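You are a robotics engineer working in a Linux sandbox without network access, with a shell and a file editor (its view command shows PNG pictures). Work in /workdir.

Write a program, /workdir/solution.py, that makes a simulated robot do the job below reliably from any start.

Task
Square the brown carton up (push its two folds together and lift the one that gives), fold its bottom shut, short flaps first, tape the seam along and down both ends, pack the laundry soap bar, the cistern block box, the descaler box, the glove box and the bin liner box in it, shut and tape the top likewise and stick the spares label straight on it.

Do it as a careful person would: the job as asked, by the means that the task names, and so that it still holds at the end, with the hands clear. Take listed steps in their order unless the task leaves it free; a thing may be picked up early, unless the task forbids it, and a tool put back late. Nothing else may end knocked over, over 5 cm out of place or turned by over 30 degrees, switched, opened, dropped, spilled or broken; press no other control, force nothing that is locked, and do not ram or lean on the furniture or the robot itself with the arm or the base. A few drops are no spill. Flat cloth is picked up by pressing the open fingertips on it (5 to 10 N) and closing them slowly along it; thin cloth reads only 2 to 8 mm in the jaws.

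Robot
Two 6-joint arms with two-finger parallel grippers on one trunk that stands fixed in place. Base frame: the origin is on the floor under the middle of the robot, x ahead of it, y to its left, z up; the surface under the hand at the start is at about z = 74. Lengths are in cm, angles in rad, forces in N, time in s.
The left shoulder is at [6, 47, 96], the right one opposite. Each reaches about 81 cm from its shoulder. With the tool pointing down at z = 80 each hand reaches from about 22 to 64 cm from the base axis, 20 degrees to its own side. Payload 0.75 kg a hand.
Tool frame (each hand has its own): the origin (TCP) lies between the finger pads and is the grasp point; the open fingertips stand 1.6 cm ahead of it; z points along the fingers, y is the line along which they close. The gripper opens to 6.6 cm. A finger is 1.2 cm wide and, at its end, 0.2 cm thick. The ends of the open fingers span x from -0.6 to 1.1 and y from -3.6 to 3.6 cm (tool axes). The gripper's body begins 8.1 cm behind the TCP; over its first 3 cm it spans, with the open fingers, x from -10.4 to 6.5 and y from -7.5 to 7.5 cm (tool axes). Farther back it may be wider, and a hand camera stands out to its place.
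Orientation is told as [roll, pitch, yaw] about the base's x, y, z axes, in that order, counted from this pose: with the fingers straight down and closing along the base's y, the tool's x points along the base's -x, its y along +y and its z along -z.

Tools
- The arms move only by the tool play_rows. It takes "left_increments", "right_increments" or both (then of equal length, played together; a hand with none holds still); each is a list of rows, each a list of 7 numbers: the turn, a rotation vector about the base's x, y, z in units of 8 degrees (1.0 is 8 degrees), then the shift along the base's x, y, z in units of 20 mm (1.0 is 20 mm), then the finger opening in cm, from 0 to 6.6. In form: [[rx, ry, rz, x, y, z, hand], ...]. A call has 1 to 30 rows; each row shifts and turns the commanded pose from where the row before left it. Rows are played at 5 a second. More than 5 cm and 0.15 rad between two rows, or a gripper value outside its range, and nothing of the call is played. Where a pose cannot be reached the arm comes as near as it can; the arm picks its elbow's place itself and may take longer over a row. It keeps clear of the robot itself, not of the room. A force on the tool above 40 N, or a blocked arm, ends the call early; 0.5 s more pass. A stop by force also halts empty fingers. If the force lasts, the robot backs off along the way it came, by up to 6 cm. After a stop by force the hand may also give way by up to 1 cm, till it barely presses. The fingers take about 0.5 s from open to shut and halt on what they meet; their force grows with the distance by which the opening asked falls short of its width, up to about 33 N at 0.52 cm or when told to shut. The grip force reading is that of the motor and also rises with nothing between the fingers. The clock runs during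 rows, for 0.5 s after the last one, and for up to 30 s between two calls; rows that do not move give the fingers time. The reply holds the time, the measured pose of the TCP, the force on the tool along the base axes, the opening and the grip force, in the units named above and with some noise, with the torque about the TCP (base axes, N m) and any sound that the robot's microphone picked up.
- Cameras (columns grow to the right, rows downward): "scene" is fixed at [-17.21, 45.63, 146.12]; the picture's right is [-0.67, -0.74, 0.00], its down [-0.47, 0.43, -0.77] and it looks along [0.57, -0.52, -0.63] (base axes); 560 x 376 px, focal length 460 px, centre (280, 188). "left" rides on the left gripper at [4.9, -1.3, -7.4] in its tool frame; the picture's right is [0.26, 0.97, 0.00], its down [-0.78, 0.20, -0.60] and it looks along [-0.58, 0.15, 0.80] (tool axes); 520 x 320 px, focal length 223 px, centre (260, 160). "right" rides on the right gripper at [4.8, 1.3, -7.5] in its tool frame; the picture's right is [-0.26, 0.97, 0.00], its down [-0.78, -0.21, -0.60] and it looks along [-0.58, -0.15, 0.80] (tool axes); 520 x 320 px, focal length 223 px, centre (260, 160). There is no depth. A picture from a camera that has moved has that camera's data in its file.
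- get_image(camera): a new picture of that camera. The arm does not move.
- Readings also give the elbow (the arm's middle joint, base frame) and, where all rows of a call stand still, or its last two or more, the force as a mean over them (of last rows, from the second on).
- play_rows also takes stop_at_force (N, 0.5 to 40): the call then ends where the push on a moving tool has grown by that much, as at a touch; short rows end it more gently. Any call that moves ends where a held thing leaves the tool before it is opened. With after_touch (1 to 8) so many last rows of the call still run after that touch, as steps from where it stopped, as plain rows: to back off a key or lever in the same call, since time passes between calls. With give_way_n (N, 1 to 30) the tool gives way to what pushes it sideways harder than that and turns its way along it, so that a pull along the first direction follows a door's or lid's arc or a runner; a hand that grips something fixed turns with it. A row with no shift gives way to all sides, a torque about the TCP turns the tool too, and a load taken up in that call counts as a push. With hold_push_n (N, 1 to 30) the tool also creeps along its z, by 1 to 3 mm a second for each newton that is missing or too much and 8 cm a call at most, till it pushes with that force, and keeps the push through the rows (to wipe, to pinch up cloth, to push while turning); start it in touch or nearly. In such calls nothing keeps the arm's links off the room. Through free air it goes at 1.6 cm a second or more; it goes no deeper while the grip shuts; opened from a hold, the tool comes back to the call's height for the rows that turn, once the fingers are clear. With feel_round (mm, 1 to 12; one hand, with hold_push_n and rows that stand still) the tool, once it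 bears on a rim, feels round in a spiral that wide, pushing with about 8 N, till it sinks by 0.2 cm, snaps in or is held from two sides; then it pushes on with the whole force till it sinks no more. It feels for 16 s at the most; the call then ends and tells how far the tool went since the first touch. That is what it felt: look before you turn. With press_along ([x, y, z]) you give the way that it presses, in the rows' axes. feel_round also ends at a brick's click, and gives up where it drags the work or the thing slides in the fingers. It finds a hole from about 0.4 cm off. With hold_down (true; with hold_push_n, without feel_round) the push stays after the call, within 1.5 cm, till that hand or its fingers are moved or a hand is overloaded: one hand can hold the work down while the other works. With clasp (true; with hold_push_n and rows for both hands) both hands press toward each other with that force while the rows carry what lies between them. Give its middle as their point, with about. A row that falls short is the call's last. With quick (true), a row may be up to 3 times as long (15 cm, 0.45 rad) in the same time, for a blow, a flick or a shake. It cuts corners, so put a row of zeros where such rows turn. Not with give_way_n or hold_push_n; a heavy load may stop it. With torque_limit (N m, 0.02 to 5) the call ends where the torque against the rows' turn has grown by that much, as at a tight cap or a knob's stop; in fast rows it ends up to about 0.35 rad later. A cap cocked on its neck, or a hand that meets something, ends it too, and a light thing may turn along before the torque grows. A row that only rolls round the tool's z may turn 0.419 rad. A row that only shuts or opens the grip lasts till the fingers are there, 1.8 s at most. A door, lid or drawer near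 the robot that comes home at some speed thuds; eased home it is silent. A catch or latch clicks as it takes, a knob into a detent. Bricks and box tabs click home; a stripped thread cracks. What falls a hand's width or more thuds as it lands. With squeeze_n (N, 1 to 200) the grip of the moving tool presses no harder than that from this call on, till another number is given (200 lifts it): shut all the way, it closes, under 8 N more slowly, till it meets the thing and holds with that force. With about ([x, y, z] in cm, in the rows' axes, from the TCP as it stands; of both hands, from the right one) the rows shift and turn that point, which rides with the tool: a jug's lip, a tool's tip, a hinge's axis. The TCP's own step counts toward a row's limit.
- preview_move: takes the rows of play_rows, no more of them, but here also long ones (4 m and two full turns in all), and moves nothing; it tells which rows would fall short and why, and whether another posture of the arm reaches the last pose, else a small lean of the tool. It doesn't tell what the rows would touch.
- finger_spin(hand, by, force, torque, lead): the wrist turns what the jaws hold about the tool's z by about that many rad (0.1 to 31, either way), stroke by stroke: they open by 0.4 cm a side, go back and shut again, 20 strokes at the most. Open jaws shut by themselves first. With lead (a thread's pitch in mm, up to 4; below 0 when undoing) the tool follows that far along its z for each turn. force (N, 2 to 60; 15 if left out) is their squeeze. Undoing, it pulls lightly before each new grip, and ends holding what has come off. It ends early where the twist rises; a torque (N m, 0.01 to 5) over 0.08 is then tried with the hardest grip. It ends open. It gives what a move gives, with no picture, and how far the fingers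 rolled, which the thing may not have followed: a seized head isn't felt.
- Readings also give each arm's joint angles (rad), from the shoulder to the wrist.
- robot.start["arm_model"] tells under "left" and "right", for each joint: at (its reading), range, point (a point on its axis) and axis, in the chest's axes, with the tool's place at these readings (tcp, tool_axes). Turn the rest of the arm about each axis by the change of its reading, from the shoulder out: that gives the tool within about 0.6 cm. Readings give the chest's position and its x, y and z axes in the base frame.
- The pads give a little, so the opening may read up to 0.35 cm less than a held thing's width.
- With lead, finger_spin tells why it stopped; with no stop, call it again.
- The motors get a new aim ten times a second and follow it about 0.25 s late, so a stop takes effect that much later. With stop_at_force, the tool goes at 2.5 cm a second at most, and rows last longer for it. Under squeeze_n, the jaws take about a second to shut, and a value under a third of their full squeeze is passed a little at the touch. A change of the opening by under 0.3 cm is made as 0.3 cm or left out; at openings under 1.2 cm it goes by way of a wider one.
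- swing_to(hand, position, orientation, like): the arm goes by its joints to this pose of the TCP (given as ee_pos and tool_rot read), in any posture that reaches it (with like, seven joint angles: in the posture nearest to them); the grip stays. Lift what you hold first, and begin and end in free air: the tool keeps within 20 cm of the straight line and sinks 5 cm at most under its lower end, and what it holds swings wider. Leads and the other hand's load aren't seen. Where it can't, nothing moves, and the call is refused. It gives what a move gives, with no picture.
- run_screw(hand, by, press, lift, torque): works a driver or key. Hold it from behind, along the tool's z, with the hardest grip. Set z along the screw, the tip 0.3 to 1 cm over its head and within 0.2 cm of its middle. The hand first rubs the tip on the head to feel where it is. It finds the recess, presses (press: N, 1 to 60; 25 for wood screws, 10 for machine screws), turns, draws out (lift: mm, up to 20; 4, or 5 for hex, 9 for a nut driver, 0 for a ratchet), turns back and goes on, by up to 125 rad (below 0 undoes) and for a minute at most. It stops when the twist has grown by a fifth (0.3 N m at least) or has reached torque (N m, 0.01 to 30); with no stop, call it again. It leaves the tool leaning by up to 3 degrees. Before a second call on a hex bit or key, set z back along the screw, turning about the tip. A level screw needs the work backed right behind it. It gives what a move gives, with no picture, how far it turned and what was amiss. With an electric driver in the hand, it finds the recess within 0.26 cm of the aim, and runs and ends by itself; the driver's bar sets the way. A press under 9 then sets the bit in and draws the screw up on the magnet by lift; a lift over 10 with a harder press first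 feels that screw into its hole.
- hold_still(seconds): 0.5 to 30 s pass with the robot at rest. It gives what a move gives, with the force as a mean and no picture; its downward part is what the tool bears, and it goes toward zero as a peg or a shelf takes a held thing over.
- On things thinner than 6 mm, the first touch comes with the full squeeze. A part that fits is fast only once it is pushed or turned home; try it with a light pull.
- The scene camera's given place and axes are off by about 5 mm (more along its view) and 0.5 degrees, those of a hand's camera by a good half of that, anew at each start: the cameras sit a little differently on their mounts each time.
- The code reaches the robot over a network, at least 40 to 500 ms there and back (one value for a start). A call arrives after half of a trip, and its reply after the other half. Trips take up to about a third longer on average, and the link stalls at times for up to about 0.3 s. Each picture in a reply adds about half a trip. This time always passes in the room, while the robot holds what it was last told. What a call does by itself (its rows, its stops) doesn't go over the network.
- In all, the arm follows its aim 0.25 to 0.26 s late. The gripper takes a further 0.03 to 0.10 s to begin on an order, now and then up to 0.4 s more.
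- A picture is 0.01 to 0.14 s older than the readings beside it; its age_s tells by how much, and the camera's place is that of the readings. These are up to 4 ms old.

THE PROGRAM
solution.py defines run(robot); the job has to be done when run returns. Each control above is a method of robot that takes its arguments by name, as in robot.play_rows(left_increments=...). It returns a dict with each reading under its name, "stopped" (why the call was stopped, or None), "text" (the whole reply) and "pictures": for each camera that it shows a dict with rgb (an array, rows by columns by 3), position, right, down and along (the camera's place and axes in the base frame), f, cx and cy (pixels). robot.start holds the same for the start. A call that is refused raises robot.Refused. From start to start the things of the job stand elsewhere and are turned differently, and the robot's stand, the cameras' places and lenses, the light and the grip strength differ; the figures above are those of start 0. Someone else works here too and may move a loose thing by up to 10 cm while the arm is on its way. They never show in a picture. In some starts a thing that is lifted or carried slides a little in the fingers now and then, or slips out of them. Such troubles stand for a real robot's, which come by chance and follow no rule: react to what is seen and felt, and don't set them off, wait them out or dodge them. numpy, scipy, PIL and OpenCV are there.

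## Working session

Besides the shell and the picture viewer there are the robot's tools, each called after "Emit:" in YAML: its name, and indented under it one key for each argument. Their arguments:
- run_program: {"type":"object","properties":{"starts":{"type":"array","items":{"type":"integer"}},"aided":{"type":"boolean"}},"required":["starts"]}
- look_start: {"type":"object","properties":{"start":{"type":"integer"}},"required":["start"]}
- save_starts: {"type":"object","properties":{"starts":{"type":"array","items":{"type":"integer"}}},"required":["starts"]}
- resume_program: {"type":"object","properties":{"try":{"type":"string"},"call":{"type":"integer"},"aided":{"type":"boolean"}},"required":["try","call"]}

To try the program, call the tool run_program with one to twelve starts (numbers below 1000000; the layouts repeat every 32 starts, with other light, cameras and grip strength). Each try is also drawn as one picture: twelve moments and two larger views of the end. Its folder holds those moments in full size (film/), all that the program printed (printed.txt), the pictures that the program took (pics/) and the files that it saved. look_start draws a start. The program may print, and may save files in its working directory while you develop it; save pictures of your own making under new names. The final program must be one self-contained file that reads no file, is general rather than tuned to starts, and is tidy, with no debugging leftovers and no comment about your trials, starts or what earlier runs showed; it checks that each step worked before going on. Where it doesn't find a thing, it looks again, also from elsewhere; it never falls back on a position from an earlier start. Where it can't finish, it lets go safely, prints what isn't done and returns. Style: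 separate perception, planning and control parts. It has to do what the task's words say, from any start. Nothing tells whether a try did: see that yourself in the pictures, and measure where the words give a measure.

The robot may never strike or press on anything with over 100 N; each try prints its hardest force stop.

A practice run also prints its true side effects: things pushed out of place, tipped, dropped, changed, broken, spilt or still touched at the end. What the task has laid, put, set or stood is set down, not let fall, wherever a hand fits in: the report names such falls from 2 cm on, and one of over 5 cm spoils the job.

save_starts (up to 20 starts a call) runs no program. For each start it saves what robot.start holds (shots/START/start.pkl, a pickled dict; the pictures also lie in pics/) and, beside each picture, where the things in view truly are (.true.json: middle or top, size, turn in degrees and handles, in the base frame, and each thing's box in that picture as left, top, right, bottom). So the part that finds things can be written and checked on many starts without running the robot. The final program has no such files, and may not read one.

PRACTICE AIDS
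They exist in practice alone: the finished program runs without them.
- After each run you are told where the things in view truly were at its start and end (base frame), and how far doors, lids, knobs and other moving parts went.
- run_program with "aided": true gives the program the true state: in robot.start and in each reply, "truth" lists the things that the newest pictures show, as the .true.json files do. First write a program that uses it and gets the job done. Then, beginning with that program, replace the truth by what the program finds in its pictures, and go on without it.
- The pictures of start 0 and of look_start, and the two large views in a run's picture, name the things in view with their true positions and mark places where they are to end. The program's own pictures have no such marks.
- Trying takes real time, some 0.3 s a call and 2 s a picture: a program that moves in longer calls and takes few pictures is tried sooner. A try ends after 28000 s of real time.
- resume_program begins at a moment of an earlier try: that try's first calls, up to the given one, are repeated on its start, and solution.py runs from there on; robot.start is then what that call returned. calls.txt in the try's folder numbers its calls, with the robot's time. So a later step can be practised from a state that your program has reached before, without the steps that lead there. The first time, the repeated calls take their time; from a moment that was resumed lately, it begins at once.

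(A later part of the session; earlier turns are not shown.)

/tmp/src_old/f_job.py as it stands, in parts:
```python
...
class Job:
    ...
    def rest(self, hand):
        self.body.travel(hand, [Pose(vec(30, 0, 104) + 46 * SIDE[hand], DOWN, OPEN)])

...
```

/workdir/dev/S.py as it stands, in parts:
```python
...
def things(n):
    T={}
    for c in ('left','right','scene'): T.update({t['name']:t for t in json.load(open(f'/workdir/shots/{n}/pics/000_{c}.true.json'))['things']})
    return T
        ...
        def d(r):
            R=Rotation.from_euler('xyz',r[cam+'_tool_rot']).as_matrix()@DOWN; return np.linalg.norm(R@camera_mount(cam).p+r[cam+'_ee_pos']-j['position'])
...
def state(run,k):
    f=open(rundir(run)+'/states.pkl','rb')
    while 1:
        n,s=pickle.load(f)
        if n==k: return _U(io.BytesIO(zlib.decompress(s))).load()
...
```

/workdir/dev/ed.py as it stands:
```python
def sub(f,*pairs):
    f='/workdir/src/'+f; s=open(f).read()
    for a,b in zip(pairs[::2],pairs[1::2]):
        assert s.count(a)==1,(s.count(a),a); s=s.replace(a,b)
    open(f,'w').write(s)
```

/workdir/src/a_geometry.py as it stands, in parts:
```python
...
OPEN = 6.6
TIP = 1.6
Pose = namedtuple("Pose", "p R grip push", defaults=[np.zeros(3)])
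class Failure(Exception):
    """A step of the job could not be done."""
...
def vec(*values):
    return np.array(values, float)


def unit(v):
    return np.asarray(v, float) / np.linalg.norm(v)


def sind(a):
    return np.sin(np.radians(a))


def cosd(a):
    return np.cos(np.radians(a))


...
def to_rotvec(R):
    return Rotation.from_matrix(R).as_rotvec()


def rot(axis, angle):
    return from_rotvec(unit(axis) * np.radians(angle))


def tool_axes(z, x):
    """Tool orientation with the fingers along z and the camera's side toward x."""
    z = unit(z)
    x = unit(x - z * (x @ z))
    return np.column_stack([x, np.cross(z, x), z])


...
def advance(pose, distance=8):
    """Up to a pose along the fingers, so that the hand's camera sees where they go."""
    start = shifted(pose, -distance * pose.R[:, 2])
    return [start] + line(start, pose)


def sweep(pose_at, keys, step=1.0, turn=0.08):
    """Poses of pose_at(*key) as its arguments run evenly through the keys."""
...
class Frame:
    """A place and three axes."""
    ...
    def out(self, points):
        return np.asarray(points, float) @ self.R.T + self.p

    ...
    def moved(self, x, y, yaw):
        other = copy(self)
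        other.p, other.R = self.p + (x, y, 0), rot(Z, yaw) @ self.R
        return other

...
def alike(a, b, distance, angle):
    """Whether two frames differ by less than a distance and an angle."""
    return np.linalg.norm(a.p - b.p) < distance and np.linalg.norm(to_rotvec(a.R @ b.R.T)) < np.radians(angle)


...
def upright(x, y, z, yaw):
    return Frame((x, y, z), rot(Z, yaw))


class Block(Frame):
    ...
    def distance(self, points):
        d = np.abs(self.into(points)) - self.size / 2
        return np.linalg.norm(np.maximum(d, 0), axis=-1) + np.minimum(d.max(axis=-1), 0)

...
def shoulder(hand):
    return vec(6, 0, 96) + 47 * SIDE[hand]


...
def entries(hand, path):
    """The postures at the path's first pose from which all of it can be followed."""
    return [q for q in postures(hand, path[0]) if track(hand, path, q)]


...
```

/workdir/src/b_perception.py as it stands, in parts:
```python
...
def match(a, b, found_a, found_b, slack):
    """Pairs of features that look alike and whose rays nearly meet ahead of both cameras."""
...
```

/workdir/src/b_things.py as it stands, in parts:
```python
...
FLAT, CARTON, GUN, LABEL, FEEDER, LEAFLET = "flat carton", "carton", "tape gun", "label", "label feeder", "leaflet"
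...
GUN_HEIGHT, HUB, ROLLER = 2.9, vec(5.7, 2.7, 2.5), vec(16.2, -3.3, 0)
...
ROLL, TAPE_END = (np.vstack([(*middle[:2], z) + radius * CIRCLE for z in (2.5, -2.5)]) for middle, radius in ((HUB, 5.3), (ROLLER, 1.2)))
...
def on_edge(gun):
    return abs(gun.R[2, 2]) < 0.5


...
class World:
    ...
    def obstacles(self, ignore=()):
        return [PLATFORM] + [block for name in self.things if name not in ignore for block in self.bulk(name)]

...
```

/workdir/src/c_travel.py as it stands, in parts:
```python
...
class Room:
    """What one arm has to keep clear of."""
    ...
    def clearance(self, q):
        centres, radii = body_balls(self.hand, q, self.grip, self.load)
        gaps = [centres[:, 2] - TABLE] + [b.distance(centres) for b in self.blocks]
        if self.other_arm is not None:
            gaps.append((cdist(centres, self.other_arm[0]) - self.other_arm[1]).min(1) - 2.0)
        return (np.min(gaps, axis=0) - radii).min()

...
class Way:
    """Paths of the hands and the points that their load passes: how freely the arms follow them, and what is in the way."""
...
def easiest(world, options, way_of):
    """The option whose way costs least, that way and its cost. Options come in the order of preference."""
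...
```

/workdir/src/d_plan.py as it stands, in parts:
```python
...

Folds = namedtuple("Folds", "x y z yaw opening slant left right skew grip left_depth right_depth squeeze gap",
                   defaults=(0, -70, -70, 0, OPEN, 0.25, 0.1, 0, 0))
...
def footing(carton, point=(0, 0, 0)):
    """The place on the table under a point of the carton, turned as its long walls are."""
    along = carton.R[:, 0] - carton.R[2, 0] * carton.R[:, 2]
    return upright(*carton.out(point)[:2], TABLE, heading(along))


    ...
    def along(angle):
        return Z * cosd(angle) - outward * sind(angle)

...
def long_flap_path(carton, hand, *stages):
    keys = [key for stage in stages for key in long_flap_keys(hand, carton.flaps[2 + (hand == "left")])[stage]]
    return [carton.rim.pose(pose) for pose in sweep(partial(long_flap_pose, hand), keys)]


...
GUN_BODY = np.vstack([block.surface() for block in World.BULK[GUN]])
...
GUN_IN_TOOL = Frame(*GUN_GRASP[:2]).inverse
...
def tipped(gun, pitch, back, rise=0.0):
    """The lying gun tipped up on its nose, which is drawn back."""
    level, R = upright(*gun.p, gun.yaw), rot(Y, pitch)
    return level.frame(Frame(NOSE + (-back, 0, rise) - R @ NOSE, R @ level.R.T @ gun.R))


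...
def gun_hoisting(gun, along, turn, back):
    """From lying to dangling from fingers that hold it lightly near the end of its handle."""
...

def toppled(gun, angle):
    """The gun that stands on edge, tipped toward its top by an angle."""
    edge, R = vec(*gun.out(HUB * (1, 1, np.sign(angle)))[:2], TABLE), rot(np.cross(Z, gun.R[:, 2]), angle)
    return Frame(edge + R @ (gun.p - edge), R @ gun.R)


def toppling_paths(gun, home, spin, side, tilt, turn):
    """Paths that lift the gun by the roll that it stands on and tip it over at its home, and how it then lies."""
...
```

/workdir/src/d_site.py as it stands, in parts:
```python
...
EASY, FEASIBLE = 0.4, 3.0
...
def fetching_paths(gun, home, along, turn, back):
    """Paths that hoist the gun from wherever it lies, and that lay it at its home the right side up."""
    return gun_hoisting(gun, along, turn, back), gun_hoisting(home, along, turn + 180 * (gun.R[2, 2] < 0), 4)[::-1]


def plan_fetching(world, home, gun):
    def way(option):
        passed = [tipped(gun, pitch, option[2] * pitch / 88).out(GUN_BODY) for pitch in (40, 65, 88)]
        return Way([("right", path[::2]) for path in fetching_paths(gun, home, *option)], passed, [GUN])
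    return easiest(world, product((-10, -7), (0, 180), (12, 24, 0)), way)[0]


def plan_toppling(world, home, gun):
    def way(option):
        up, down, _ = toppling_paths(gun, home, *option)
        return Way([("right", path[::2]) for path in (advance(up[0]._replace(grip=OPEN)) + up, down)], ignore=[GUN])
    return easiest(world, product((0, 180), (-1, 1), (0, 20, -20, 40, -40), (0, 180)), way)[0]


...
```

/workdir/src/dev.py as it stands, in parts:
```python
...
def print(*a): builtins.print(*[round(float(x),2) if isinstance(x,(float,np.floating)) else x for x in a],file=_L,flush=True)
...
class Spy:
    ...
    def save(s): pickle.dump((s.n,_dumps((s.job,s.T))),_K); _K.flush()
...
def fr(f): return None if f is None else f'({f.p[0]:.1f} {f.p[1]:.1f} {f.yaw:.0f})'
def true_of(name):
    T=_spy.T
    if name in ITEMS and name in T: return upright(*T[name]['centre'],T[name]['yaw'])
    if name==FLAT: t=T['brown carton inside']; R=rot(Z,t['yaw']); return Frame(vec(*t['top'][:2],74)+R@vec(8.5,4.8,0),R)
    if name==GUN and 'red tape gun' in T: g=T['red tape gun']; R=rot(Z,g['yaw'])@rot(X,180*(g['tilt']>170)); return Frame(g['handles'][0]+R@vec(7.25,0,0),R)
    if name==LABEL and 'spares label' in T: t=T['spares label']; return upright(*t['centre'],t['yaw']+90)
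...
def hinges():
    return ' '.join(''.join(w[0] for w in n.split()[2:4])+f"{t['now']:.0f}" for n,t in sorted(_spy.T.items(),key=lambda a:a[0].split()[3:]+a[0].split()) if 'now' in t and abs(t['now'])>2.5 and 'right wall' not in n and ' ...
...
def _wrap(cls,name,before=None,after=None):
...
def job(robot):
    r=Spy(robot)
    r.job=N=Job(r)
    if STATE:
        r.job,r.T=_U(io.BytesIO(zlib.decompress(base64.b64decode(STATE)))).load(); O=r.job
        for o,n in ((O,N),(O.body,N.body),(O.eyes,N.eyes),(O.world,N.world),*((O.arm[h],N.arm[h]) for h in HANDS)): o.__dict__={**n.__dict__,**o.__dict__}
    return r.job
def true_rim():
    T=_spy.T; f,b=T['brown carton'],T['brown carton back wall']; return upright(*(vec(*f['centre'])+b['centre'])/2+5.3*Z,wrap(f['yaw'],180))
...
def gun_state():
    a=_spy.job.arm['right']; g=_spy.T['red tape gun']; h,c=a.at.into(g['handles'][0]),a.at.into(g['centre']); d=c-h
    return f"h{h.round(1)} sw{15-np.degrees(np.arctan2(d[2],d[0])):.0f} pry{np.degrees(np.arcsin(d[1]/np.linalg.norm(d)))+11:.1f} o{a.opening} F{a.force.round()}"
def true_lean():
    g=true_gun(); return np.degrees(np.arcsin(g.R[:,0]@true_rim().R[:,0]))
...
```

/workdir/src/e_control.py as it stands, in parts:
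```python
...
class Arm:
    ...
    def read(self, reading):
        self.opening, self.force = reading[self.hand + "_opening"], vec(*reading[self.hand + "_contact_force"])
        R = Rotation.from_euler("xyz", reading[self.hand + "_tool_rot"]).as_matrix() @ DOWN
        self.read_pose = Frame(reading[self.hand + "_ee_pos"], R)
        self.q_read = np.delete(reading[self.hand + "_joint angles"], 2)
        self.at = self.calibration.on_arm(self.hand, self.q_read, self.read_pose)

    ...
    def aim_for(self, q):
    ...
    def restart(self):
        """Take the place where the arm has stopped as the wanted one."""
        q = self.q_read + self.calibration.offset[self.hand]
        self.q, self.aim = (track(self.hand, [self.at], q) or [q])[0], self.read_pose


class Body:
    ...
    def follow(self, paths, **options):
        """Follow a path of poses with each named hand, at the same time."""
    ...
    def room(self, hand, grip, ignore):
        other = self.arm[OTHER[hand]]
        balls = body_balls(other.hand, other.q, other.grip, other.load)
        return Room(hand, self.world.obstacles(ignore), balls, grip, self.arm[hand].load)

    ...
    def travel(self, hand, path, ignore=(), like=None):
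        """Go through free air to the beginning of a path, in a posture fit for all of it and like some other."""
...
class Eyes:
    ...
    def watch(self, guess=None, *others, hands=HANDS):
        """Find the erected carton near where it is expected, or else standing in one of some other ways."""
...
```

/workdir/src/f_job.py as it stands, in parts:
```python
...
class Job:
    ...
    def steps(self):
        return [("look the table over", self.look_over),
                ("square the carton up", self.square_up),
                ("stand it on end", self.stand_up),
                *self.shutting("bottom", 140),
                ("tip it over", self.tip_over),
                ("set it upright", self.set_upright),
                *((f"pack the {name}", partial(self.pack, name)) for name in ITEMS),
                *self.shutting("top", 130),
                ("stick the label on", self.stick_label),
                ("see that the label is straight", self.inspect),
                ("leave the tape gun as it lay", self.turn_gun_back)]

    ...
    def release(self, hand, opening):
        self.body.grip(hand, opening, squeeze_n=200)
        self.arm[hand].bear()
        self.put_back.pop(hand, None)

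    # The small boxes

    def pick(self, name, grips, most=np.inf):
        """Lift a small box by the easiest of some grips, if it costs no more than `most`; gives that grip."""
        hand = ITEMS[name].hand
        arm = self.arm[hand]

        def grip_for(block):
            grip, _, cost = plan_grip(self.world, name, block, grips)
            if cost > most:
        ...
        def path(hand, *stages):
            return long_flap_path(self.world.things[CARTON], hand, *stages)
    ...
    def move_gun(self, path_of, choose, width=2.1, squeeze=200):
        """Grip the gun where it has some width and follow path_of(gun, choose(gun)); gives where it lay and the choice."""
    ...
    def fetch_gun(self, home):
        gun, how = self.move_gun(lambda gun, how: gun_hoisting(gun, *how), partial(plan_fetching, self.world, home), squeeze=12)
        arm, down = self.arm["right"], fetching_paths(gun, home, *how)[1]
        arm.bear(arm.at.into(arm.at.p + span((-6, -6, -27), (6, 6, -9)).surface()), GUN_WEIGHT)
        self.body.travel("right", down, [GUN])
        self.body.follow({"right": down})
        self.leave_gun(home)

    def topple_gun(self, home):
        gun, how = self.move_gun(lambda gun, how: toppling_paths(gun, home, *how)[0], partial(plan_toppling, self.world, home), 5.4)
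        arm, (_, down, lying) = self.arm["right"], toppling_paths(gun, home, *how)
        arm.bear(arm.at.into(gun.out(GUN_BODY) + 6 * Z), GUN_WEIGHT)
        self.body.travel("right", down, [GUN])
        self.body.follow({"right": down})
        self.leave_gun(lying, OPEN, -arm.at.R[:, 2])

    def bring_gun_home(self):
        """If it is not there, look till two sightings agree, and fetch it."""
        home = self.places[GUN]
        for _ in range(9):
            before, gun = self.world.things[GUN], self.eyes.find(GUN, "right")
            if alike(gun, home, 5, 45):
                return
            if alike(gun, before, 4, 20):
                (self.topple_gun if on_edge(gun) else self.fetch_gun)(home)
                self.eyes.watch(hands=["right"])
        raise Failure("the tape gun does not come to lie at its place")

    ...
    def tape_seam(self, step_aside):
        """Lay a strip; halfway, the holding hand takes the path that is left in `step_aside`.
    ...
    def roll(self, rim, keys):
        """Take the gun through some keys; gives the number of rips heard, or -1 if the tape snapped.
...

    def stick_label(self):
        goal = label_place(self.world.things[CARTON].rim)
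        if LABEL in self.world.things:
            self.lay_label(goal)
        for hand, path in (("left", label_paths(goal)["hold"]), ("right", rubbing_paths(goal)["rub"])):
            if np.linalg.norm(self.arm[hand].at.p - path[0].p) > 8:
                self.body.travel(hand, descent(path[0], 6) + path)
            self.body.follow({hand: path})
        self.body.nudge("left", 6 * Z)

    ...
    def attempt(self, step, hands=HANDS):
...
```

```bash
cd /workdir && export OMP_NUM_THREADS=1; PYTHONPATH=dev python3 - <<'E'
from ed import sub
sub('d_plan.py','''Folds = namedtuple(''','''def drawing(spot, goal, push):
    """The right hand presses on a spot of some thing and draws it to a goal. It leans outward as far as its reach demands."""
    outward = (spot - shoulder("right")) * (1, 1, 0)
    lean = np.interp(np.linalg.norm(outward), (50, 74), (10, 48))
    R = tool_axes(unit(outward) * sind(lean) - Z * cosd(lean), -outward)
    keys = [(*spot + 5 * Z, 0), (*spot, 0), (*spot, push), (*goal, push), (*goal, 0), (*goal + 5 * Z, 0)]
    return sweep(lambda x, y, z, down: Pose(vec(x, y, z) - TIP * R[:, 2], R, 3, -down * Z), keys)


Folds = namedtuple(''',
'''def toppled(gun, angle):''','''def gun_drawing(gun, home):
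    """One stroke that draws the gun toward its home by the top of its roll."""
    spot = vec(*gun.out(ROLL).mean(0)[:2], gun.out(ROLL)[:, 2].max())
    return drawing(spot, spot + 12 * unit((home.out(HUB) - spot) * (1, 1, 0)), 9)


def toppled(gun, angle):''')
E
cat > /tmp/ev.py <<'E'
exec(open('/workdir/dev/S.py').read())
J,T=state('173_start161',616); w=J.world; home=J.places[GUN]
def cost(gun):
    def way(option):
        passed = [tipped(gun, pitch, option[2] * pitch / 88).out(GUN_BODY) for pitch in (40, 65, 88)]
        return Way([("right", path[::2]) for path in fetching_paths(gun, home, *option)], passed, [GUN])
    o,W,c=easiest(w, product((-10, -7), (0, 180), (12, 24, 0)), way)
    p=gun_hoisting(gun,*o); p=advance(p[0]._replace(grip=5))+p; room=Room('right',w.obstacles(),None,5,None)
    return c,any(room.clearance(q)>0 for q in entries('right',p))
g=upright(69.8,-46,76.9,102); print(cost(g),Way([('right',gun_drawing(g,home))],ignore=[GUN]).cost(w),cost(g.moved(-10.5,-5.8,0)))
rng=np.random.default_rng(int(sys.argv[1])); n=0
while n<30:
    f=rng.random()<.5; R=rot(Z,rng.uniform(-180,180))@rot(X,180*f); c=vec(rng.uniform(26,72),rng.uniform(-78,-15),76.9); g=Frame(c-R@vec(3,1,0),R)
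    P=g.out(GUN_BODY)
    if min(b.distance(P).min() for b in w.obstacles([GUN]))<0: continue
    n+=1; c0=cost(g)
    if c0[0]>.4 or not c0[1]:
        p=gun_drawing(g,home); d=p[-1].p-p[0].p
        print(c.round(),round(g.yaw),int(f),'cost %.1f %d'%c0,'draw %.1f'%Way([('right',p)],ignore=[GUN]).cost(w),'then %.1f %d'%cost(g.moved(*d[:2],0)),'%.1f %d'%cost(g.moved(*2*d[:2],0)))
E
python3 /tmp/ev.py 1 > /tmp/o1 & python3 /tmp/ev.py 2 > /tmp/o2; wait; cat /tmp/o1 /tmp/o2
```

```text
(inf, False) 6.260255480741827 (0.0, True)
[ 61. -44.  77.] -170 0 cost 5.0 1 draw 0.0 then 0.9 1 0.0 1
[ 35. -61.  77.] -35 1 cost 0.9 1 draw 0.0 then 0.0 1 0.0 1
[ 33. -48.  77.] 167 0 cost 0.9 1 draw 0.0 then 0.9 1 0.9 1
[ 61. -65.  77.] -92 0 cost inf 0 draw 0.0 then 0.0 1 0.0 1
[ 64. -68.  77.] -157 0 cost inf 0 draw 0.0 then 0.0 1 0.0 1
[ 58. -70.  77.] 95 1 cost 0.1 0 draw 0.0 then 0.0 1 0.0 1
[ 31. -65.  77.] -48 1 cost 0.6 0 draw 0.0 then 0.0 1 0.0 1
[ 70. -53.  77.] -126 0 cost inf 0 draw 0.0 then 0.0 1 0.0 1
(inf, False) 6.260255480741827 (0.0, True)
[ 63. -72.  77.] -73 1 cost inf 0 draw 0.0 then 0.0 0 0.0 1
[ 52. -69.  77.] 57 1 cost 0.0 0 draw 0.0 then 0.0 1 0.0 1
[ 54. -71.  77.] -115 1 cost inf 0 draw 0.0 then 0.0 1 0.0 1
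[ 58. -43.  77.] -98 0 cost 0.0 0 draw 0.0 then 0.0 1 0.0 1
[ 26. -26.  77.] -73 1 cost 11.8 1 draw 0.0 then 0.0 1 0.0 1
[ 71. -50.  77.] -159 1 cost inf 0 draw 0.0 then 0.0 1 0.0 1
[ 55. -54.  77.] -88 1 cost 0.0 0 draw 0.0 then 0.0 1 0.0 1
[ 69. -63.  77.] 168 1 cost inf 0 draw 0.0 then 0.0 1 0.0 1
[ 70. -68.  77.] 54 1 cost inf 0 draw 0.8 then 0.0 0 0.0 1
[ 31. -66.  77.] 138 0 cost 0.9 1 draw 0.0 then 0.0 1 0.0 1
[ 70. -77.  77.] 119 1 cost inf 0 draw 0.6 then 0.8 1 0.0 1
```

```bash
cd /workdir && export OMP_NUM_THREADS=1; PYTHONPATH=dev python3 - <<'E'
from ed import sub
sub('d_plan.py','''def drawing(spot, goal, push):
    """The right hand presses on a spot of some thing and draws it to a goal. It leans outward as far as its reach demands."""''',
'''def drawing(spot, shift, push):
    """The right hand presses on a spot of some thing and draws it along. It leans outward as far as its reach demands."""''',
'''    keys = [(*spot + 5 * Z, 0), (*spot, 0), (*spot, push), (*goal, push), (*goal, 0), (*goal + 5 * Z, 0)]
    return sweep(lambda x, y, z, down: Pose(vec(x, y, z) - TIP * R[:, 2], R, 3, -down * Z), keys)''',
'''    keys = [(0, 5, 0), (0, 0, 0), (0, 0, push), (1, 0, push), (1, 0, 0), (1, 5, 0)]
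    return sweep(lambda part, height, down: Pose(spot + part * shift + height * Z - TIP * R[:, 2], R, 3, -down * Z), keys)''',
'''def gun_drawing(gun, home):
    """One stroke that draws the gun toward its home by the top of its roll."""
    spot = vec(*gun.out(ROLL).mean(0)[:2], gun.out(ROLL)[:, 2].max())
    return drawing(spot, spot + 12 * unit((home.out(HUB) - spot) * (1, 1, 0)), 9)
''','''def roll_top(gun):
    return vec(*gun.out(ROLL).mean(0)[:2], gun.out(ROLL)[:, 2].max())
''')
sub('d_site.py','''def plan_fetching(world, home, gun):
    def way(option):
        passed = [tipped(gun, pitch, option[2] * pitch / 88).out(GUN_BODY) for pitch in (40, 65, 88)]
        return Way([("right", path[::2]) for path in fetching_paths(gun, home, *option)], passed, [GUN])
    return easiest(world, product((-10, -7), (0, 180), (12, 24, 0)), way)[0]
''','''def rescue_way(up, down, passed=()):
    return Way([("right", path[::2]) for path in (advance(up[0]._replace(grip=OPEN)) + up, down)], passed, [GUN])


def plan_fetching(world, home, gun):
    def way(option):
        passed = [tipped(gun, pitch, option[2] * pitch / 88).out(GUN_BODY) for pitch in (40, 65, 88)]
        return rescue_way(*fetching_paths(gun, home, *option), passed)
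    return easiest(world, product((-10, -7), (0, 180), (12, 24, 0)), way)
''','''    def way(option):
        up, down, _ = toppling_paths(gun, home, *option)
        return Way([("right", path[::2]) for path in (advance(up[0]._replace(grip=OPEN)) + up, down)], ignore=[GUN])
    return easiest(world, product((0, 180), (-1, 1), (0, 20, -20, 40, -40), (0, 180)), way)[0]
''','''    options = product((0, 180), (-1, 1), (0, 20, -20, 40, -40), (0, 180))
    return easiest(world, options, lambda option: rescue_way(*toppling_paths(gun, home, *option)[:2]))
''')
sub('f_job.py','''        self.put_back.pop(hand, None)
''','''        self.put_back.pop(hand, None)

    def draw(self, name, spot, goal, push):
        """Slide a thing toward a goal by one stroke of the fingertips on a spot of it."""
        shift = (goal - spot) * (1, 1, 0)
        shift *= min(1, 13 / np.linalg.norm(shift))
        path = drawing(spot, shift, push)
        self.body.travel("right", path)
        self.body.follow({"right": path})
        self.world.things[name] = self.world.things[name].moved(*shift)
''',
'''        gun, how = self.move_gun(lambda gun, how: gun_hoisting(gun, *how), partial(plan_fetching, self.world, home), squeeze=12)
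''','''        gun, how = self.move_gun(lambda gun, how: gun_hoisting(gun, *how),
                                 lambda gun: plan_fetching(self.world, home, gun)[0], squeeze=12)
''',
'''        gun, how = self.move_gun(lambda gun, how: toppling_paths(gun, home, *how)[0], partial(plan_toppling, self.world, home), 5.4)
''','''        gun, how = self.move_gun(lambda gun, how: toppling_paths(gun, home, *how)[0],
                                 lambda gun: plan_toppling(self.world, home, gun)[0], 5.4)
''',
'''        """If it is not there, look till two sightings agree, and fetch it."""
        home = self.places[GUN]
        for _ in range(9):''','''        """If it is not there, look till two sightings agree, and fetch it. Where it is hard to get at, draw it nearer."""
        home = self.places[GUN]
        for _ in range(12):''',
'''                (self.topple_gun if on_edge(gun) else self.fetch_gun)(home)
''','''                plan, fetch = (plan_toppling, self.topple_gun) if on_edge(gun) else (plan_fetching, self.fetch_gun)
                if plan(self.world, home, gun)[2] < FEASIBLE or np.linalg.norm(gun.out(HUB) - home.out(HUB)) < 7:
                    fetch(home)
                else:
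                    self.draw(GUN, roll_top(gun), home.out(HUB), 9)
''')
E
grep -n "def moved" -A5 src/a_geometry.py; dev/b 173_start161 616 <<'E'
def woke(robot):
    J=job(robot); J.body.reply=robot.start
    for h,a in J.arm.items():
        a.read(robot.start); a.restart(); a.slack=np.zeros(6); a.aim=a.aim_for(a.q)
    return J
def run(robot):
    J=woke(robot)
    _wrap(Job,'draw',before=lambda s,n,p,g,f:print(_spy.n,'draw',p,g),after=lambda o,s,*a:print('  ',s.arm['right'].give,s.arm['right'].force))
    J.attempt(J.bring_gun_home,['right']); print('home',fr(true_of(GUN)))
    J.attempt(partial(J.tape_seam,[long_flap_path(J.world.things[CARTON], "left", "aside")]),['right']); J.body.rest('left'); J.attempt(J.return_gun); _spy.save(); print(_spy.n,'saved')
    for spot,d in (((-5,0,0.2),(-7,1,0)),((5,0,0.2),None)):
        rim=J.world.things[CARTON].rim; p=rim.out(spot)
        J.draw(CARTON,p,p+d if d else J.places['top'].out(spot),12); J.eyes.watch()
E
```

```text
157:    def moved(self, x, y, yaw):
158-        other = copy(self)
159-        other.p, other.R = self.p + (x, y, 0), rot(Z, yaw) @ self.R
160-        return other
161-
162-    def frame(self, local):
```

```bash
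cd /workdir && sed -i 's/\.moved(\*shift)/.moved(*shift[:2], 0)/' src/f_job.py && dev/b k 173_start161 616
```

```text
(no output)
```

Emit:
resume_program:
  try: "173_start161"
  call: 616
  aided: true

```text
start 161: the program ran to its end; ended at 2078 s after 265 calls; force stops 0; side effects: none; picture: runs/174_start161/film.png
truly, at the start (base frame, cm): brown carton middle [38.5, -7.5, 74.2], turned -90.0 degrees; laundry soap bar middle [30.0, 10.5, 75.7], turned -2.0 degrees; brown carton inside top [33.8, -7.5, 82.8], turned -90.0 degrees; cistern block box middle [28.0, 22.9, 75.5], turned -54.0 degrees; descaler box middle [39.0, 29.9, 75.8], turned -53.0 degrees; glove box middle [30.0, -42.8, 75.9], turned 1.0 degrees; bin liner box middle [45.0, -42.8, 76.0], turned -2.0 degrees; spares label middle [47.0, 18.0, 81.5], turned -90.0 degrees; label feeder middle [49.6, 18.0, 77.7], turned -90.0 degrees; brown carton left bottom flap middle [29.3, -4.0, 74.9], turned to 0.0 degrees (shut 90.0, open 0.0); brown carton left wall middle [38.5, -4.0, 74.9], turned to 2.0 degrees (shut 90.0, open 0.0); brown carton front bottom flap middle [28.9, -7.5, 74.2], turned to 0.0 degrees (shut 90.0, open 0.0); brown carton left top flap middle [47.7, -4.0, 74.9], turned to 0.0 degrees (shut 90.0, open 0.0); brown carton back wall middle [38.5, -24.5, 75.2], turned to 178.0 degrees (shut 90.0, open 0.0); brown carton back bottom flap middle [28.9, -24.5, 75.2], turned to 0.0 degrees (shut 90.0, open 0.0); brown carton right wall middle [38.5, -28.0, 74.5], turned to 2.0 degrees (shut 90.0, open 0.0)
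truly, at the end (base frame, cm): brown carton middle [39.0, 2.8, 79.5], turned 0.0 degrees; spares label middle [47.0, 18.0, 81.5], turned -90.0 degrees; brown carton front top flap middle [39.0, -1.5, 84.9], turned to 88.9 degrees (shut 90.0, open 0.0); brown carton back top flap middle [39.6, -10.2, 84.9], turned to 88.7 degrees (shut 90.0, open 0.0); brown carton back wall middle [39.7, -14.5, 79.5], turned to 92.3 degrees (shut 90.0, open 0.0); brown carton left top flap middle [31.4, -5.7, 84.4], turned to 89.7 degrees (shut 90.0, open 0.0); label feeder middle [49.6, 18.0, 77.7], turned -90.0 degrees; brown carton left wall middle [27.1, -5.9, 79.5], turned to 87.7 degrees (shut 90.0, open 0.0); red tape gun middle [40.5, -56.1, 76.9], turned 10.0 degrees
truly, parts that move: brown carton left bottom flap turns from 90 (shut) to 0 (open) degrees: 0 at the start, 0 to 134.4 on the way, 89.7 at the end; brown carton left wall turns from 90 (shut) to 0 (open) degrees: 2 at the start, 2 to 135 on the way, 87.7 at the end; brown carton front bottom flap turns from 90 (shut) to 0 (open) degrees: 0 at the start, -1.5 to 90.3 on the way, 90 at the end; brown carton left top flap turns from 90 (shut) to 0 (open) degrees: 0 at the start, -1.1 to 129.8 on the way, 89.7 at the end; brown carton back wall turns from 90 (shut) to 0 (open) degrees: 178 at the start, 45 to 178 on the way, 92.3 at the end; brown carton back bottom flap turns from 90 (shut) to 0 (open) degrees: 0 at the start, -2.3 to 90.3 on the way, 90 at the end; brown carton right wall turns from 90 (shut) to 0 (open) degrees: 2 at the start, 2 to 135 on the way, 87.7 at the end; brown carton front top flap turns from 90 (shut) to 0 (open) degrees: 0 at the start, -1.4 to 90 on the way, 88.9 at the end
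```

```bash
cd /workdir; dev/l 170
```

```text
/workdir/runs/174_start161 881 2077.5 s get_image
   f 624 tape gu (68.5 -46.0 105) e(-0.9 -0.1 -0)
   f 629 tape gu (68.5 -45.9 105) e(-0.9 0.0 0)
629 draw [ 64.43 -41.09  79.4 ] [ 43.63 -53.51  79.4 ]
   [ 0.07 -0.13  0.36] [ 0.7  0.4 -6. ]
   c 637 3 (39.7 -6.4 -3) sh1 [90 90 88 88] e[-0.7  0.2 -0. ] y-3.0 B bt89 ft88 lt90 rt90 lw88
647 fetch_gun
  ! 659 ['stopped in row 5 (right hand): the held thing left the tool; the commanded pose is now the measured one']
Trying again: a move ended early (stopped in row 5 (right hand): the held thing left the tool; the commanded pose is now the measured one).
   c 669 3 (39.8 -6.4 -3) sh1 [90 90 88 88] e[-0.7  0.2 -0. ] y-3.0 B bt89 ft88 lt90 rt90 lw88
   none 679 tape gun 3
   f 704 tape gu (49.7 -34.8 -89) e(0.4 -3.0 6)
   f 709 tape gu (48.0 -36.1 -88) e(-1.2 -4.4 7)
   f 714 tape gu (48.6 -32.7 -94) e(-0.7 -1.0 1)
   f 719 tape gu (48.3 -36.3 -85) e(-1.0 -4.6 10)
   f 724 tape gu (48.5 -36.4 -84) e(-0.7 -4.7 11)
724 topple_gun
   g 726 tape gu e(-0.7 -4.7 11) -> None
   f 731 tape gu (49.2 -33.9 -91) e(-0.0 -2.2 4)
   g 733 tape gu e(-0.0 -2.2 4) -> None
   f 739 tape gu (48.0 -36.0 -87) e(-1.2 -4.3 8)
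   g 741 tape gu e(-1.2 -4.3 8) -> None
   f 746 tape gu (48.5 -32.2 -94) e(-0.7 -0.5 1)
   g 748 tape gu e(-0.7 -0.5 1) -> e(-0.4 0.6 0)
   g 751 tape gu e(-0.4 0.6 0) -> e(-0.5 0.4 0)
   c 762 3 (39.8 -6.4 -3) sh1 [90 90 87 87] e[-0.7  0.3 -0. ] y-3.0 B bt88 ft88 lt90 rt90 lw88
   f 767 tape gu (36.8 -56.4 -9) e(-0.9 0.0 0)
home (37.7 -56.4 -9)
767 tape_seam
767 take_gun
767 settle_gun
   f 772 tape gu (36.8 -56.4 -9) e(-0.9 0.0 0)
   g 774 tape gu e(-0.9 0.0 0) -> e(-0.9 -0.0 0)
   g 777 tape gu e(-0.9 -0.0 0) -> e(-1.1 -0.0 0)
   g 784 tape gu e(-0.9 -0.2 0) -> e(-0.8 -0.1 -0)
   g 787 tape gu e(-0.8 -0.1 -0) -> e(-0.8 -0.1 -1)
   r 801 14.5 0  [14.1 -0.1 -4.6] [14.   0.2 -4.8] 0.7
   r 802 13.5 3  [13.5 -0.8  0.4] [13.5  0.1 -0.1] 0.2
   r 806 1 4  [1.  0.3 1.8] [0.6 0.6 1.7] 0.3
   r 811 -10.4 6  [-10.3   0.6   1.8] [-10.5   1.3   1.5] 0.2
   r 815 -14.3 0  [-14.3   0.4   0.1] [-14.3   0.4  -0.3] 0.5
   E 823 [-13.6   1.   -4.1] L67 cant0 h[-4.3 -0.1 -1.6] sw1 pry0.7 o2.19 F[-3. -5.  1.] 33.0
   r 824 -13.5 1  [-13.4   0.1  -3.6] [-14.6   1.   -4. ] 0.3
   r 827 -18 -1 snap [-18.1  -0.1   9.1] [-19.4   0.9   8.7] 0.2
831 lay_gun
   c 853 5 (40.8 -6.3 -1) sh2 [90 90 85 87] e[-0.6  0.2 -0. ] y-1.0 B bt89 ft89 lt90 rt90 lw88
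859 saved
859 draw [35.78 -6.18 84.95] [28.78 -5.18 84.95]
   [-0.32  0.2  -0.49] [ 0.3  1.2 -4.7]
   c 870 5 (35.3 -5.8 0) sh2 [90 90 83 86] e[-0.7  0.2 -0. ] y-1.0 B bt89 ft89 lt90 rt90 lw88
870 draw [40.26 -5.76 84.95] [44.79 -6.76 74.2 ]
   [-0.02 -0.15 -0.67] [ 1.1  0.7 -5.1]
   c 881 5 (38.7 -5.6 0) sh2 [90 90 84 86] e[-0.6  0.2 -0. ] y0.0 B bt89 ft89 lt90 rt90 lw88
```

```bash
cd /workdir; export OMP_NUM_THREADS=1; grep -c "def draw(" src/f_job.py; grep -q "def place_for_label" src/f_job.py || PYTHONPATH=dev python3 - <<'E'
from ed import sub
sub('f_job.py','''    def stick_label(self):
''','''    def place_for_label(self):
        """Draw the shut carton back to its place if the taping has shifted it."""
        place = self.places["top"]
        for _ in range(3):
            carton = self.world.things[CARTON]
            if not alike(footing(carton), place, 3.5, 9):
                self.draw(CARTON, carton.rim.out((6, 0, 0.2)), place.out(7 * X), 12)
                self.eyes.watch()

    def stick_label(self):
''','''                ("stick the label on", self.stick_label),
''','''                ("put the carton in reach for the label", self.place_for_label),
                ("stick the label on", self.stick_label),
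''')
E
grep -q "def woke" src/dev.py || cat >> src/dev.py <<'E'
def woke(robot):
    J=job(robot); J.body.reply=robot.start
    for h,a in J.arm.items():
        a.read(robot.start); a.restart(); a.slack=np.zeros(6); a.aim=a.aim_for(a.q)
    return J
E
dev/b 173_start160 632 <<'E'
def run(robot):
    J=woke(robot); n=[0]
    def after(o,s,rim,k):
        print('        ',gun_state(),f'L{true_lean():.0f}',s.body.reply['right_grip_force'],hinges(),fr(true_rim()),(s.gun_held.p-GUN_IN_TOOL.p).round(1),round(np.degrees(to_rotvec(s.gun_held.R@GUN_IN_TOOL.R.T)[1])))
        n[0]+=k[-1][0]==16
        if n[0]>=3: raise Failure('enough')
    _wrap(Job,'roll',after=after)
    J.tape_seam([long_flap_path(J.world.things[CARTON], "left", "aside")])
E
```

```text
1
```

Emit:
resume_program:
  try: "173_start160"
  call: 632
  aided: true

```text
start 160: the program ran to its end; ended at 1668 s after 52 calls; force stops 0; side effects: sp gun is still touched; picture: runs/175_start160/film.png
truly, at the start (base frame, cm): brown carton middle [37.3, -2.0, 74.2], turned -77.0 degrees; laundry soap bar middle [43.0, 17.2, 75.7], turned 16.0 degrees; brown carton inside top [32.7, -3.0, 82.8], turned -77.0 degrees; cistern block box middle [50.9, 35.1, 75.5], turned -167.0 degrees; descaler box middle [34.7, 29.3, 75.8], turned 161.0 degrees; glove box middle [46.1, -34.0, 75.9], turned 0.0 degrees; bin liner box middle [59.2, -32.0, 76.0], turned 16.0 degrees; spares label middle [57.9, 20.6, 81.5], turned -105.0 degrees; brown carton back bottom flap middle [31.7, -20.7, 75.2], turned to 0.0 degrees (shut 90.0, open 0.0); brown carton back wall middle [41.1, -18.5, 75.2], turned to 178.0 degrees (shut 90.0, open 0.0); brown carton left wall middle [36.5, 1.5, 74.9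], turned to 2.0 degrees (shut 90.0, open 0.0); brown carton front bottom flap middle [27.9, -4.1, 74.2], turned to 0.0 degrees (shut 90.0, open 0.0); brown carton left top flap middle [45.5, 3.5, 74.9], turned to 0.0 degrees (shut 90.0, open 0.0); brown carton left bottom flap middle [27.5, -0.6, 74.9], turned to 0.0 degrees (shut 90.0, open 0.0); label feeder middle [60.4, 20.0, 77.7], turned -105.0 degrees; brown carton back top flap middle [50.5, -16.4, 75.2], turned to 0.0 degrees (shut 90.0, open 0.0)
truly, at the end (base frame, cm): brown carton middle [39.3, 2.5, 79.5], turned -2.0 degrees; laundry soap bar middle [44.9, -12.1, 76.4], turned -2.0 degrees; cistern block box middle [32.5, -11.8, 76.2], turned 1.0 degrees; descaler box middle [44.9, -5.7, 76.5], turned 178.0 degrees; spares label middle [57.9, 20.6, 81.5], turned -105.0 degrees; red tape gun middle [8.6, -6.7, 101.6], turned 5.0 degrees; brown carton front top flap middle [39.2, -1.8, 84.9], turned to 88.8 degrees (shut 90.0, open 0.0); brown carton left top flap middle [31.5, -5.8, 84.4], turned to 89.7 degrees (shut 90.0, open 0.0); brown carton back top flap middle [39.6, -10.5, 84.8], turned to 89.4 degrees (shut 90.0, open 0.0); brown carton left wall middle [27.2, -5.8, 79.5], turned to 87.8 degrees (shut 90.0, open 0.0); brown carton back wall middle [39.4, -14.8, 79.5], turned to 92.2 degrees (shut 90.0, open 0.0); label feeder middle [60.4, 20.0, 77.7], turned -105.0 degrees
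truly, parts that move: brown carton back bottom flap turns from 90 (shut) to 0 (open) degrees: 0 at the start, -1.7 to 90.3 on the way, 90 at the end; brown carton back wall turns from 90 (shut) to 0 (open) degrees: 178 at the start, 45 to 178 on the way, 92.2 at the end; brown carton left wall turns from 90 (shut) to 0 (open) degrees: 2 at the start, 2 to 135 on the way, 87.8 at the end; brown carton front bottom flap turns from 90 (shut) to 0 (open) degrees: 0 at the start, -0.7 to 90.3 on the way, 90 at the end; brown carton left top flap turns from 90 (shut) to 0 (open) degrees: 0 at the start, 0 to 125.9 on the way, 89.7 at the end; brown carton left bottom flap turns from 90 (shut) to 0 (open) degrees: 0 at the start, 0 to 136.4 on the way, 89.7 at the end; brown carton back top flap turns from 90 (shut) to 0 (open) degrees: 0 at the start, -1.4 to 90.3 on the way, 89.4 at the end; brown carton front top flap turns from 90 (shut) to 0 (open) degrees: 0 at the start, -1.4 to 90.3 on the way, 88.8 at the end
```

```bash
cd /workdir; dev/l 170
```

```text
/workdir/runs/175_start160 684 1668.0 s play_rows
632 tape_seam
632 take_gun
632 settle_gun
   r 657 14.5 0  [14.2 -0.  -4.7] [14.2  0.8 -4.8] 0.7
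         h[-5.3 -0.  -1.5] sw2 pry0.1 o2.17 F[15.  7. -8.] L6 32.9 B bt90 ft89 lt90 rt90 lw88 (39.3 -6.2 -2) [-0.   0.  -0.2] 4
   r 658 13.5 3  [13.4 -0.9  0.1] [13.5  1.9 -0.7] 0.3
         h[-4.5 -0.  -1.9] sw-5 pry0.1 o2.17 F[  2.   1. -10.] L7 32.4 B bt88 ft88 lt90 rt90 lw88 (39.3 -6.2 -2) [-0.   0.  -0.2] 4
   r 662 1 4  [0.8 0.4 1.8] [0.7 0.8 1.7] 0.2
         h[-4.5 -0.1 -2. ] sw-4 pry0.7 o2.17 F[9. 4. 4.] L-9 33.0 B bt90 ft89 lt90 rt90 lw88 (39.3 -6.2 -2) [0.5 0.  0. ] -4
   r 667 -10.4 6  [-10.3   0.6   1.7] [-10.6   1.3   1.6] 0.1
         h[-4.5 -0.1 -2. ] sw-4 pry1.0 o2.17 F[6. 4. 4.] L10 33.2 B bt90 ft89 lt90 rt90 lw88 (39.3 -6.2 -2) [0.6 0.  0.1] -5
   r 671 -14.3 0  [-14.3   0.3  -0.1] [-14.3   0.5  -0.4] 0.3
         h[-4.4 -0.1 -2.1] sw-4 pry1.1 o2.17 F[ 0. -0. -1.] L71 32.7 B bt90 ft89 lt90 rt90 lw88 (39.3 -6.2 -2) [0.6 0.  0.1] -5
   E 679 [-13.7   0.6  -4.6] L64 cant1 h[-4.6 -0.3 -1.9] sw-2 pry3.1 o2.22 F[-7. -4.  1.] 33.2
   r 680 -13.5 3  [-13.1  -0.1  -3.5] [-13.8   0.2  -4.4] 0.5
         h[-4.6 -0.3 -1.9] sw-1 pry3.3 o2.22 F[  1.   4. -13.] L65 33.1 B bt90 ft89 lt90 rt90 lw88 (39.3 -6.2 -2) [0.7 0.  0.2] -1
   r 683 -18 -1 snap [-17.7  -0.3   9.5] [-18.4  -0.1   8.5] 0.1
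         h[-4.6 -0.3 -1.9] sw-1 pry3.6 o2.22 F[  0.  -0. -11.] L75 32.8 B bt89 ft89 lt90 rt90 lw88 (39.3 -6.2 -2) [0.7 0.  0.2] -1
```

```bash
cd /workdir && cat > /tmp/st2.py <<'E'
import glob,re,numpy as np,collections
rows=[]
for d in sorted(glob.glob('/workdir/runs/1[4-7]*_start*')):
    try: L=open(d+'/log.txt').read().split('\n')
    except: continue
    step=None; run=int(d.split('/')[-1][:3]); k0=0; row=None
    for l in L:
        m=re.match(r'\d+ STEP (\d+)',l)
        if m: step=int(m[1]); k0=0
        m=re.match(r'   r (\d+) (\S+) (\S+) (\S*) \[(.*?)\] \[(.*?)\]',l)
        if not m or step not in (5,16): continue
        k=float(m[2]); t=[float(x) for x in m[6].split()]
        if k==14.5: row={'run':d.split('/')[-1],'step':step,'try':k0}; k0+=1; rows.append(row)
        if row is not None: row[k]=(int(m[3]),*t)
for s in (5,16):
  for first in (True,False):
    R=[r for r in rows if r['step']==s and (r['try']==0)==first]
    print('step',s,'first' if first else 'retry',len(R),{k:f"{sum(r[k][0]<n for r in R if k in r)}/{sum(k in r for r in R)}" for k,n in ((13.5,1),(1,3),(-10.4,4),(-13.5,1))})
    F=[r for r in R if all(k in r for k in (13.5,1,-10.4,-13.5))]
    if first: A=np.array([[r[k][2] for k in (14.5,13.5,1,-10.4,-13.5)] for r in F]); print('   mean',A.mean(0).round(2),'sd',A.std(0).round(2),'corr with reach',np.corrcoef(A.T)[0].round(2))
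print('far half misses:')
for r in rows:
    if 1 in r and r[1][0]<3: print('  ',r['run'],r['step'],r['try'],r[14.5][2],r[13.5],r[1])
R=[r for r in rows if 1 in r]
for lo in np.arange(-1.5,2.5,.5):
    B=[r for r in R if lo<=r[13.5][2]<lo+.5]; print(lo,len(B),sum(r[1][0]<3 for r in B))
E
python3 /tmp/st2.py
```

```text
step 5 first 86 {13.5: '0/86', 1: '1/86', -10.4: '6/85', -13.5: '0/79'}
   mean [ 0.02 -0.05  0.02  0.2   0.37] sd [0.45 0.47 0.46 0.48 0.6 ] corr with reach [1.   0.6  0.32 0.19 0.16]
step 5 retry 23 {13.5: '3/23', 1: '4/15', -10.4: '6/11', -13.5: '0/5'}
step 16 first 82 {13.5: '0/82', 1: '1/82', -10.4: '2/81', -13.5: '4/79'}
   mean [0.2  0.39 0.16 0.43 0.01] sd [0.31 0.43 0.41 0.45 0.77] corr with reach [1.   0.53 0.35 0.23 0.14]
step 16 retry 31 {13.5: '5/30', 1: '5/23', -10.4: '5/18', -13.5: '7/13'}
far half misses:
   140_start52 16 0 -0.3 (2, 13.5, 0.1, 0.5) (-1, 0.6, 0.3, 1.5)
   140_start52 16 1 0.6 (2, 13.6, 0.9, 0.1) (-1, 0.7, -0.3, 1.4)
   140_start52 16 2 0.0 (3, 13.8, 0.5, 0.5) (-1, 0.3, 1.5, 1.5)
   145_start66 16 1 -0.7 (3, 13.9, -1.3, 1.3) (2, 0.9, -0.9, 1.4)
   145_start66 16 5 0.6 (3, 15.1, 0.7, 1.3) (-1, 0.6, 3.1, 1.9)
   145_start75 5 0 -0.2 (3, 13.6, -0.3, 1.5) (-1, 0.6, -0.0, 1.5)
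   145_start75 5 1 -0.5 (3, 13.9, -0.8, 1.5) (2, 0.9, -0.5, 1.6)
   145_start75 5 2 -0.4 (4, 14.4, -0.3, 0.6) (-1, -0.3, -2.5, 1.8)
   151_start101 16 8 0.2 (2, 13.5, 0.4, 0.1) (-1, 0.6, 1.9, 1.7)
   171_start116 5 5 -0.4 (2, 13.6, -1.3, -0.6) (2, -1.2, -2.9, 1.5)
   171_start116 5 12 0.1 (2, 13.4, -0.9, -0.7) (-1, -3.3, -4.3, 1.7)
-1.5 4 2
-1.0 21 2
-0.5 51 2
0.0 75 2
0.5 49 3
1.0 4 0
1.5 2 0
2.0 0 0
```

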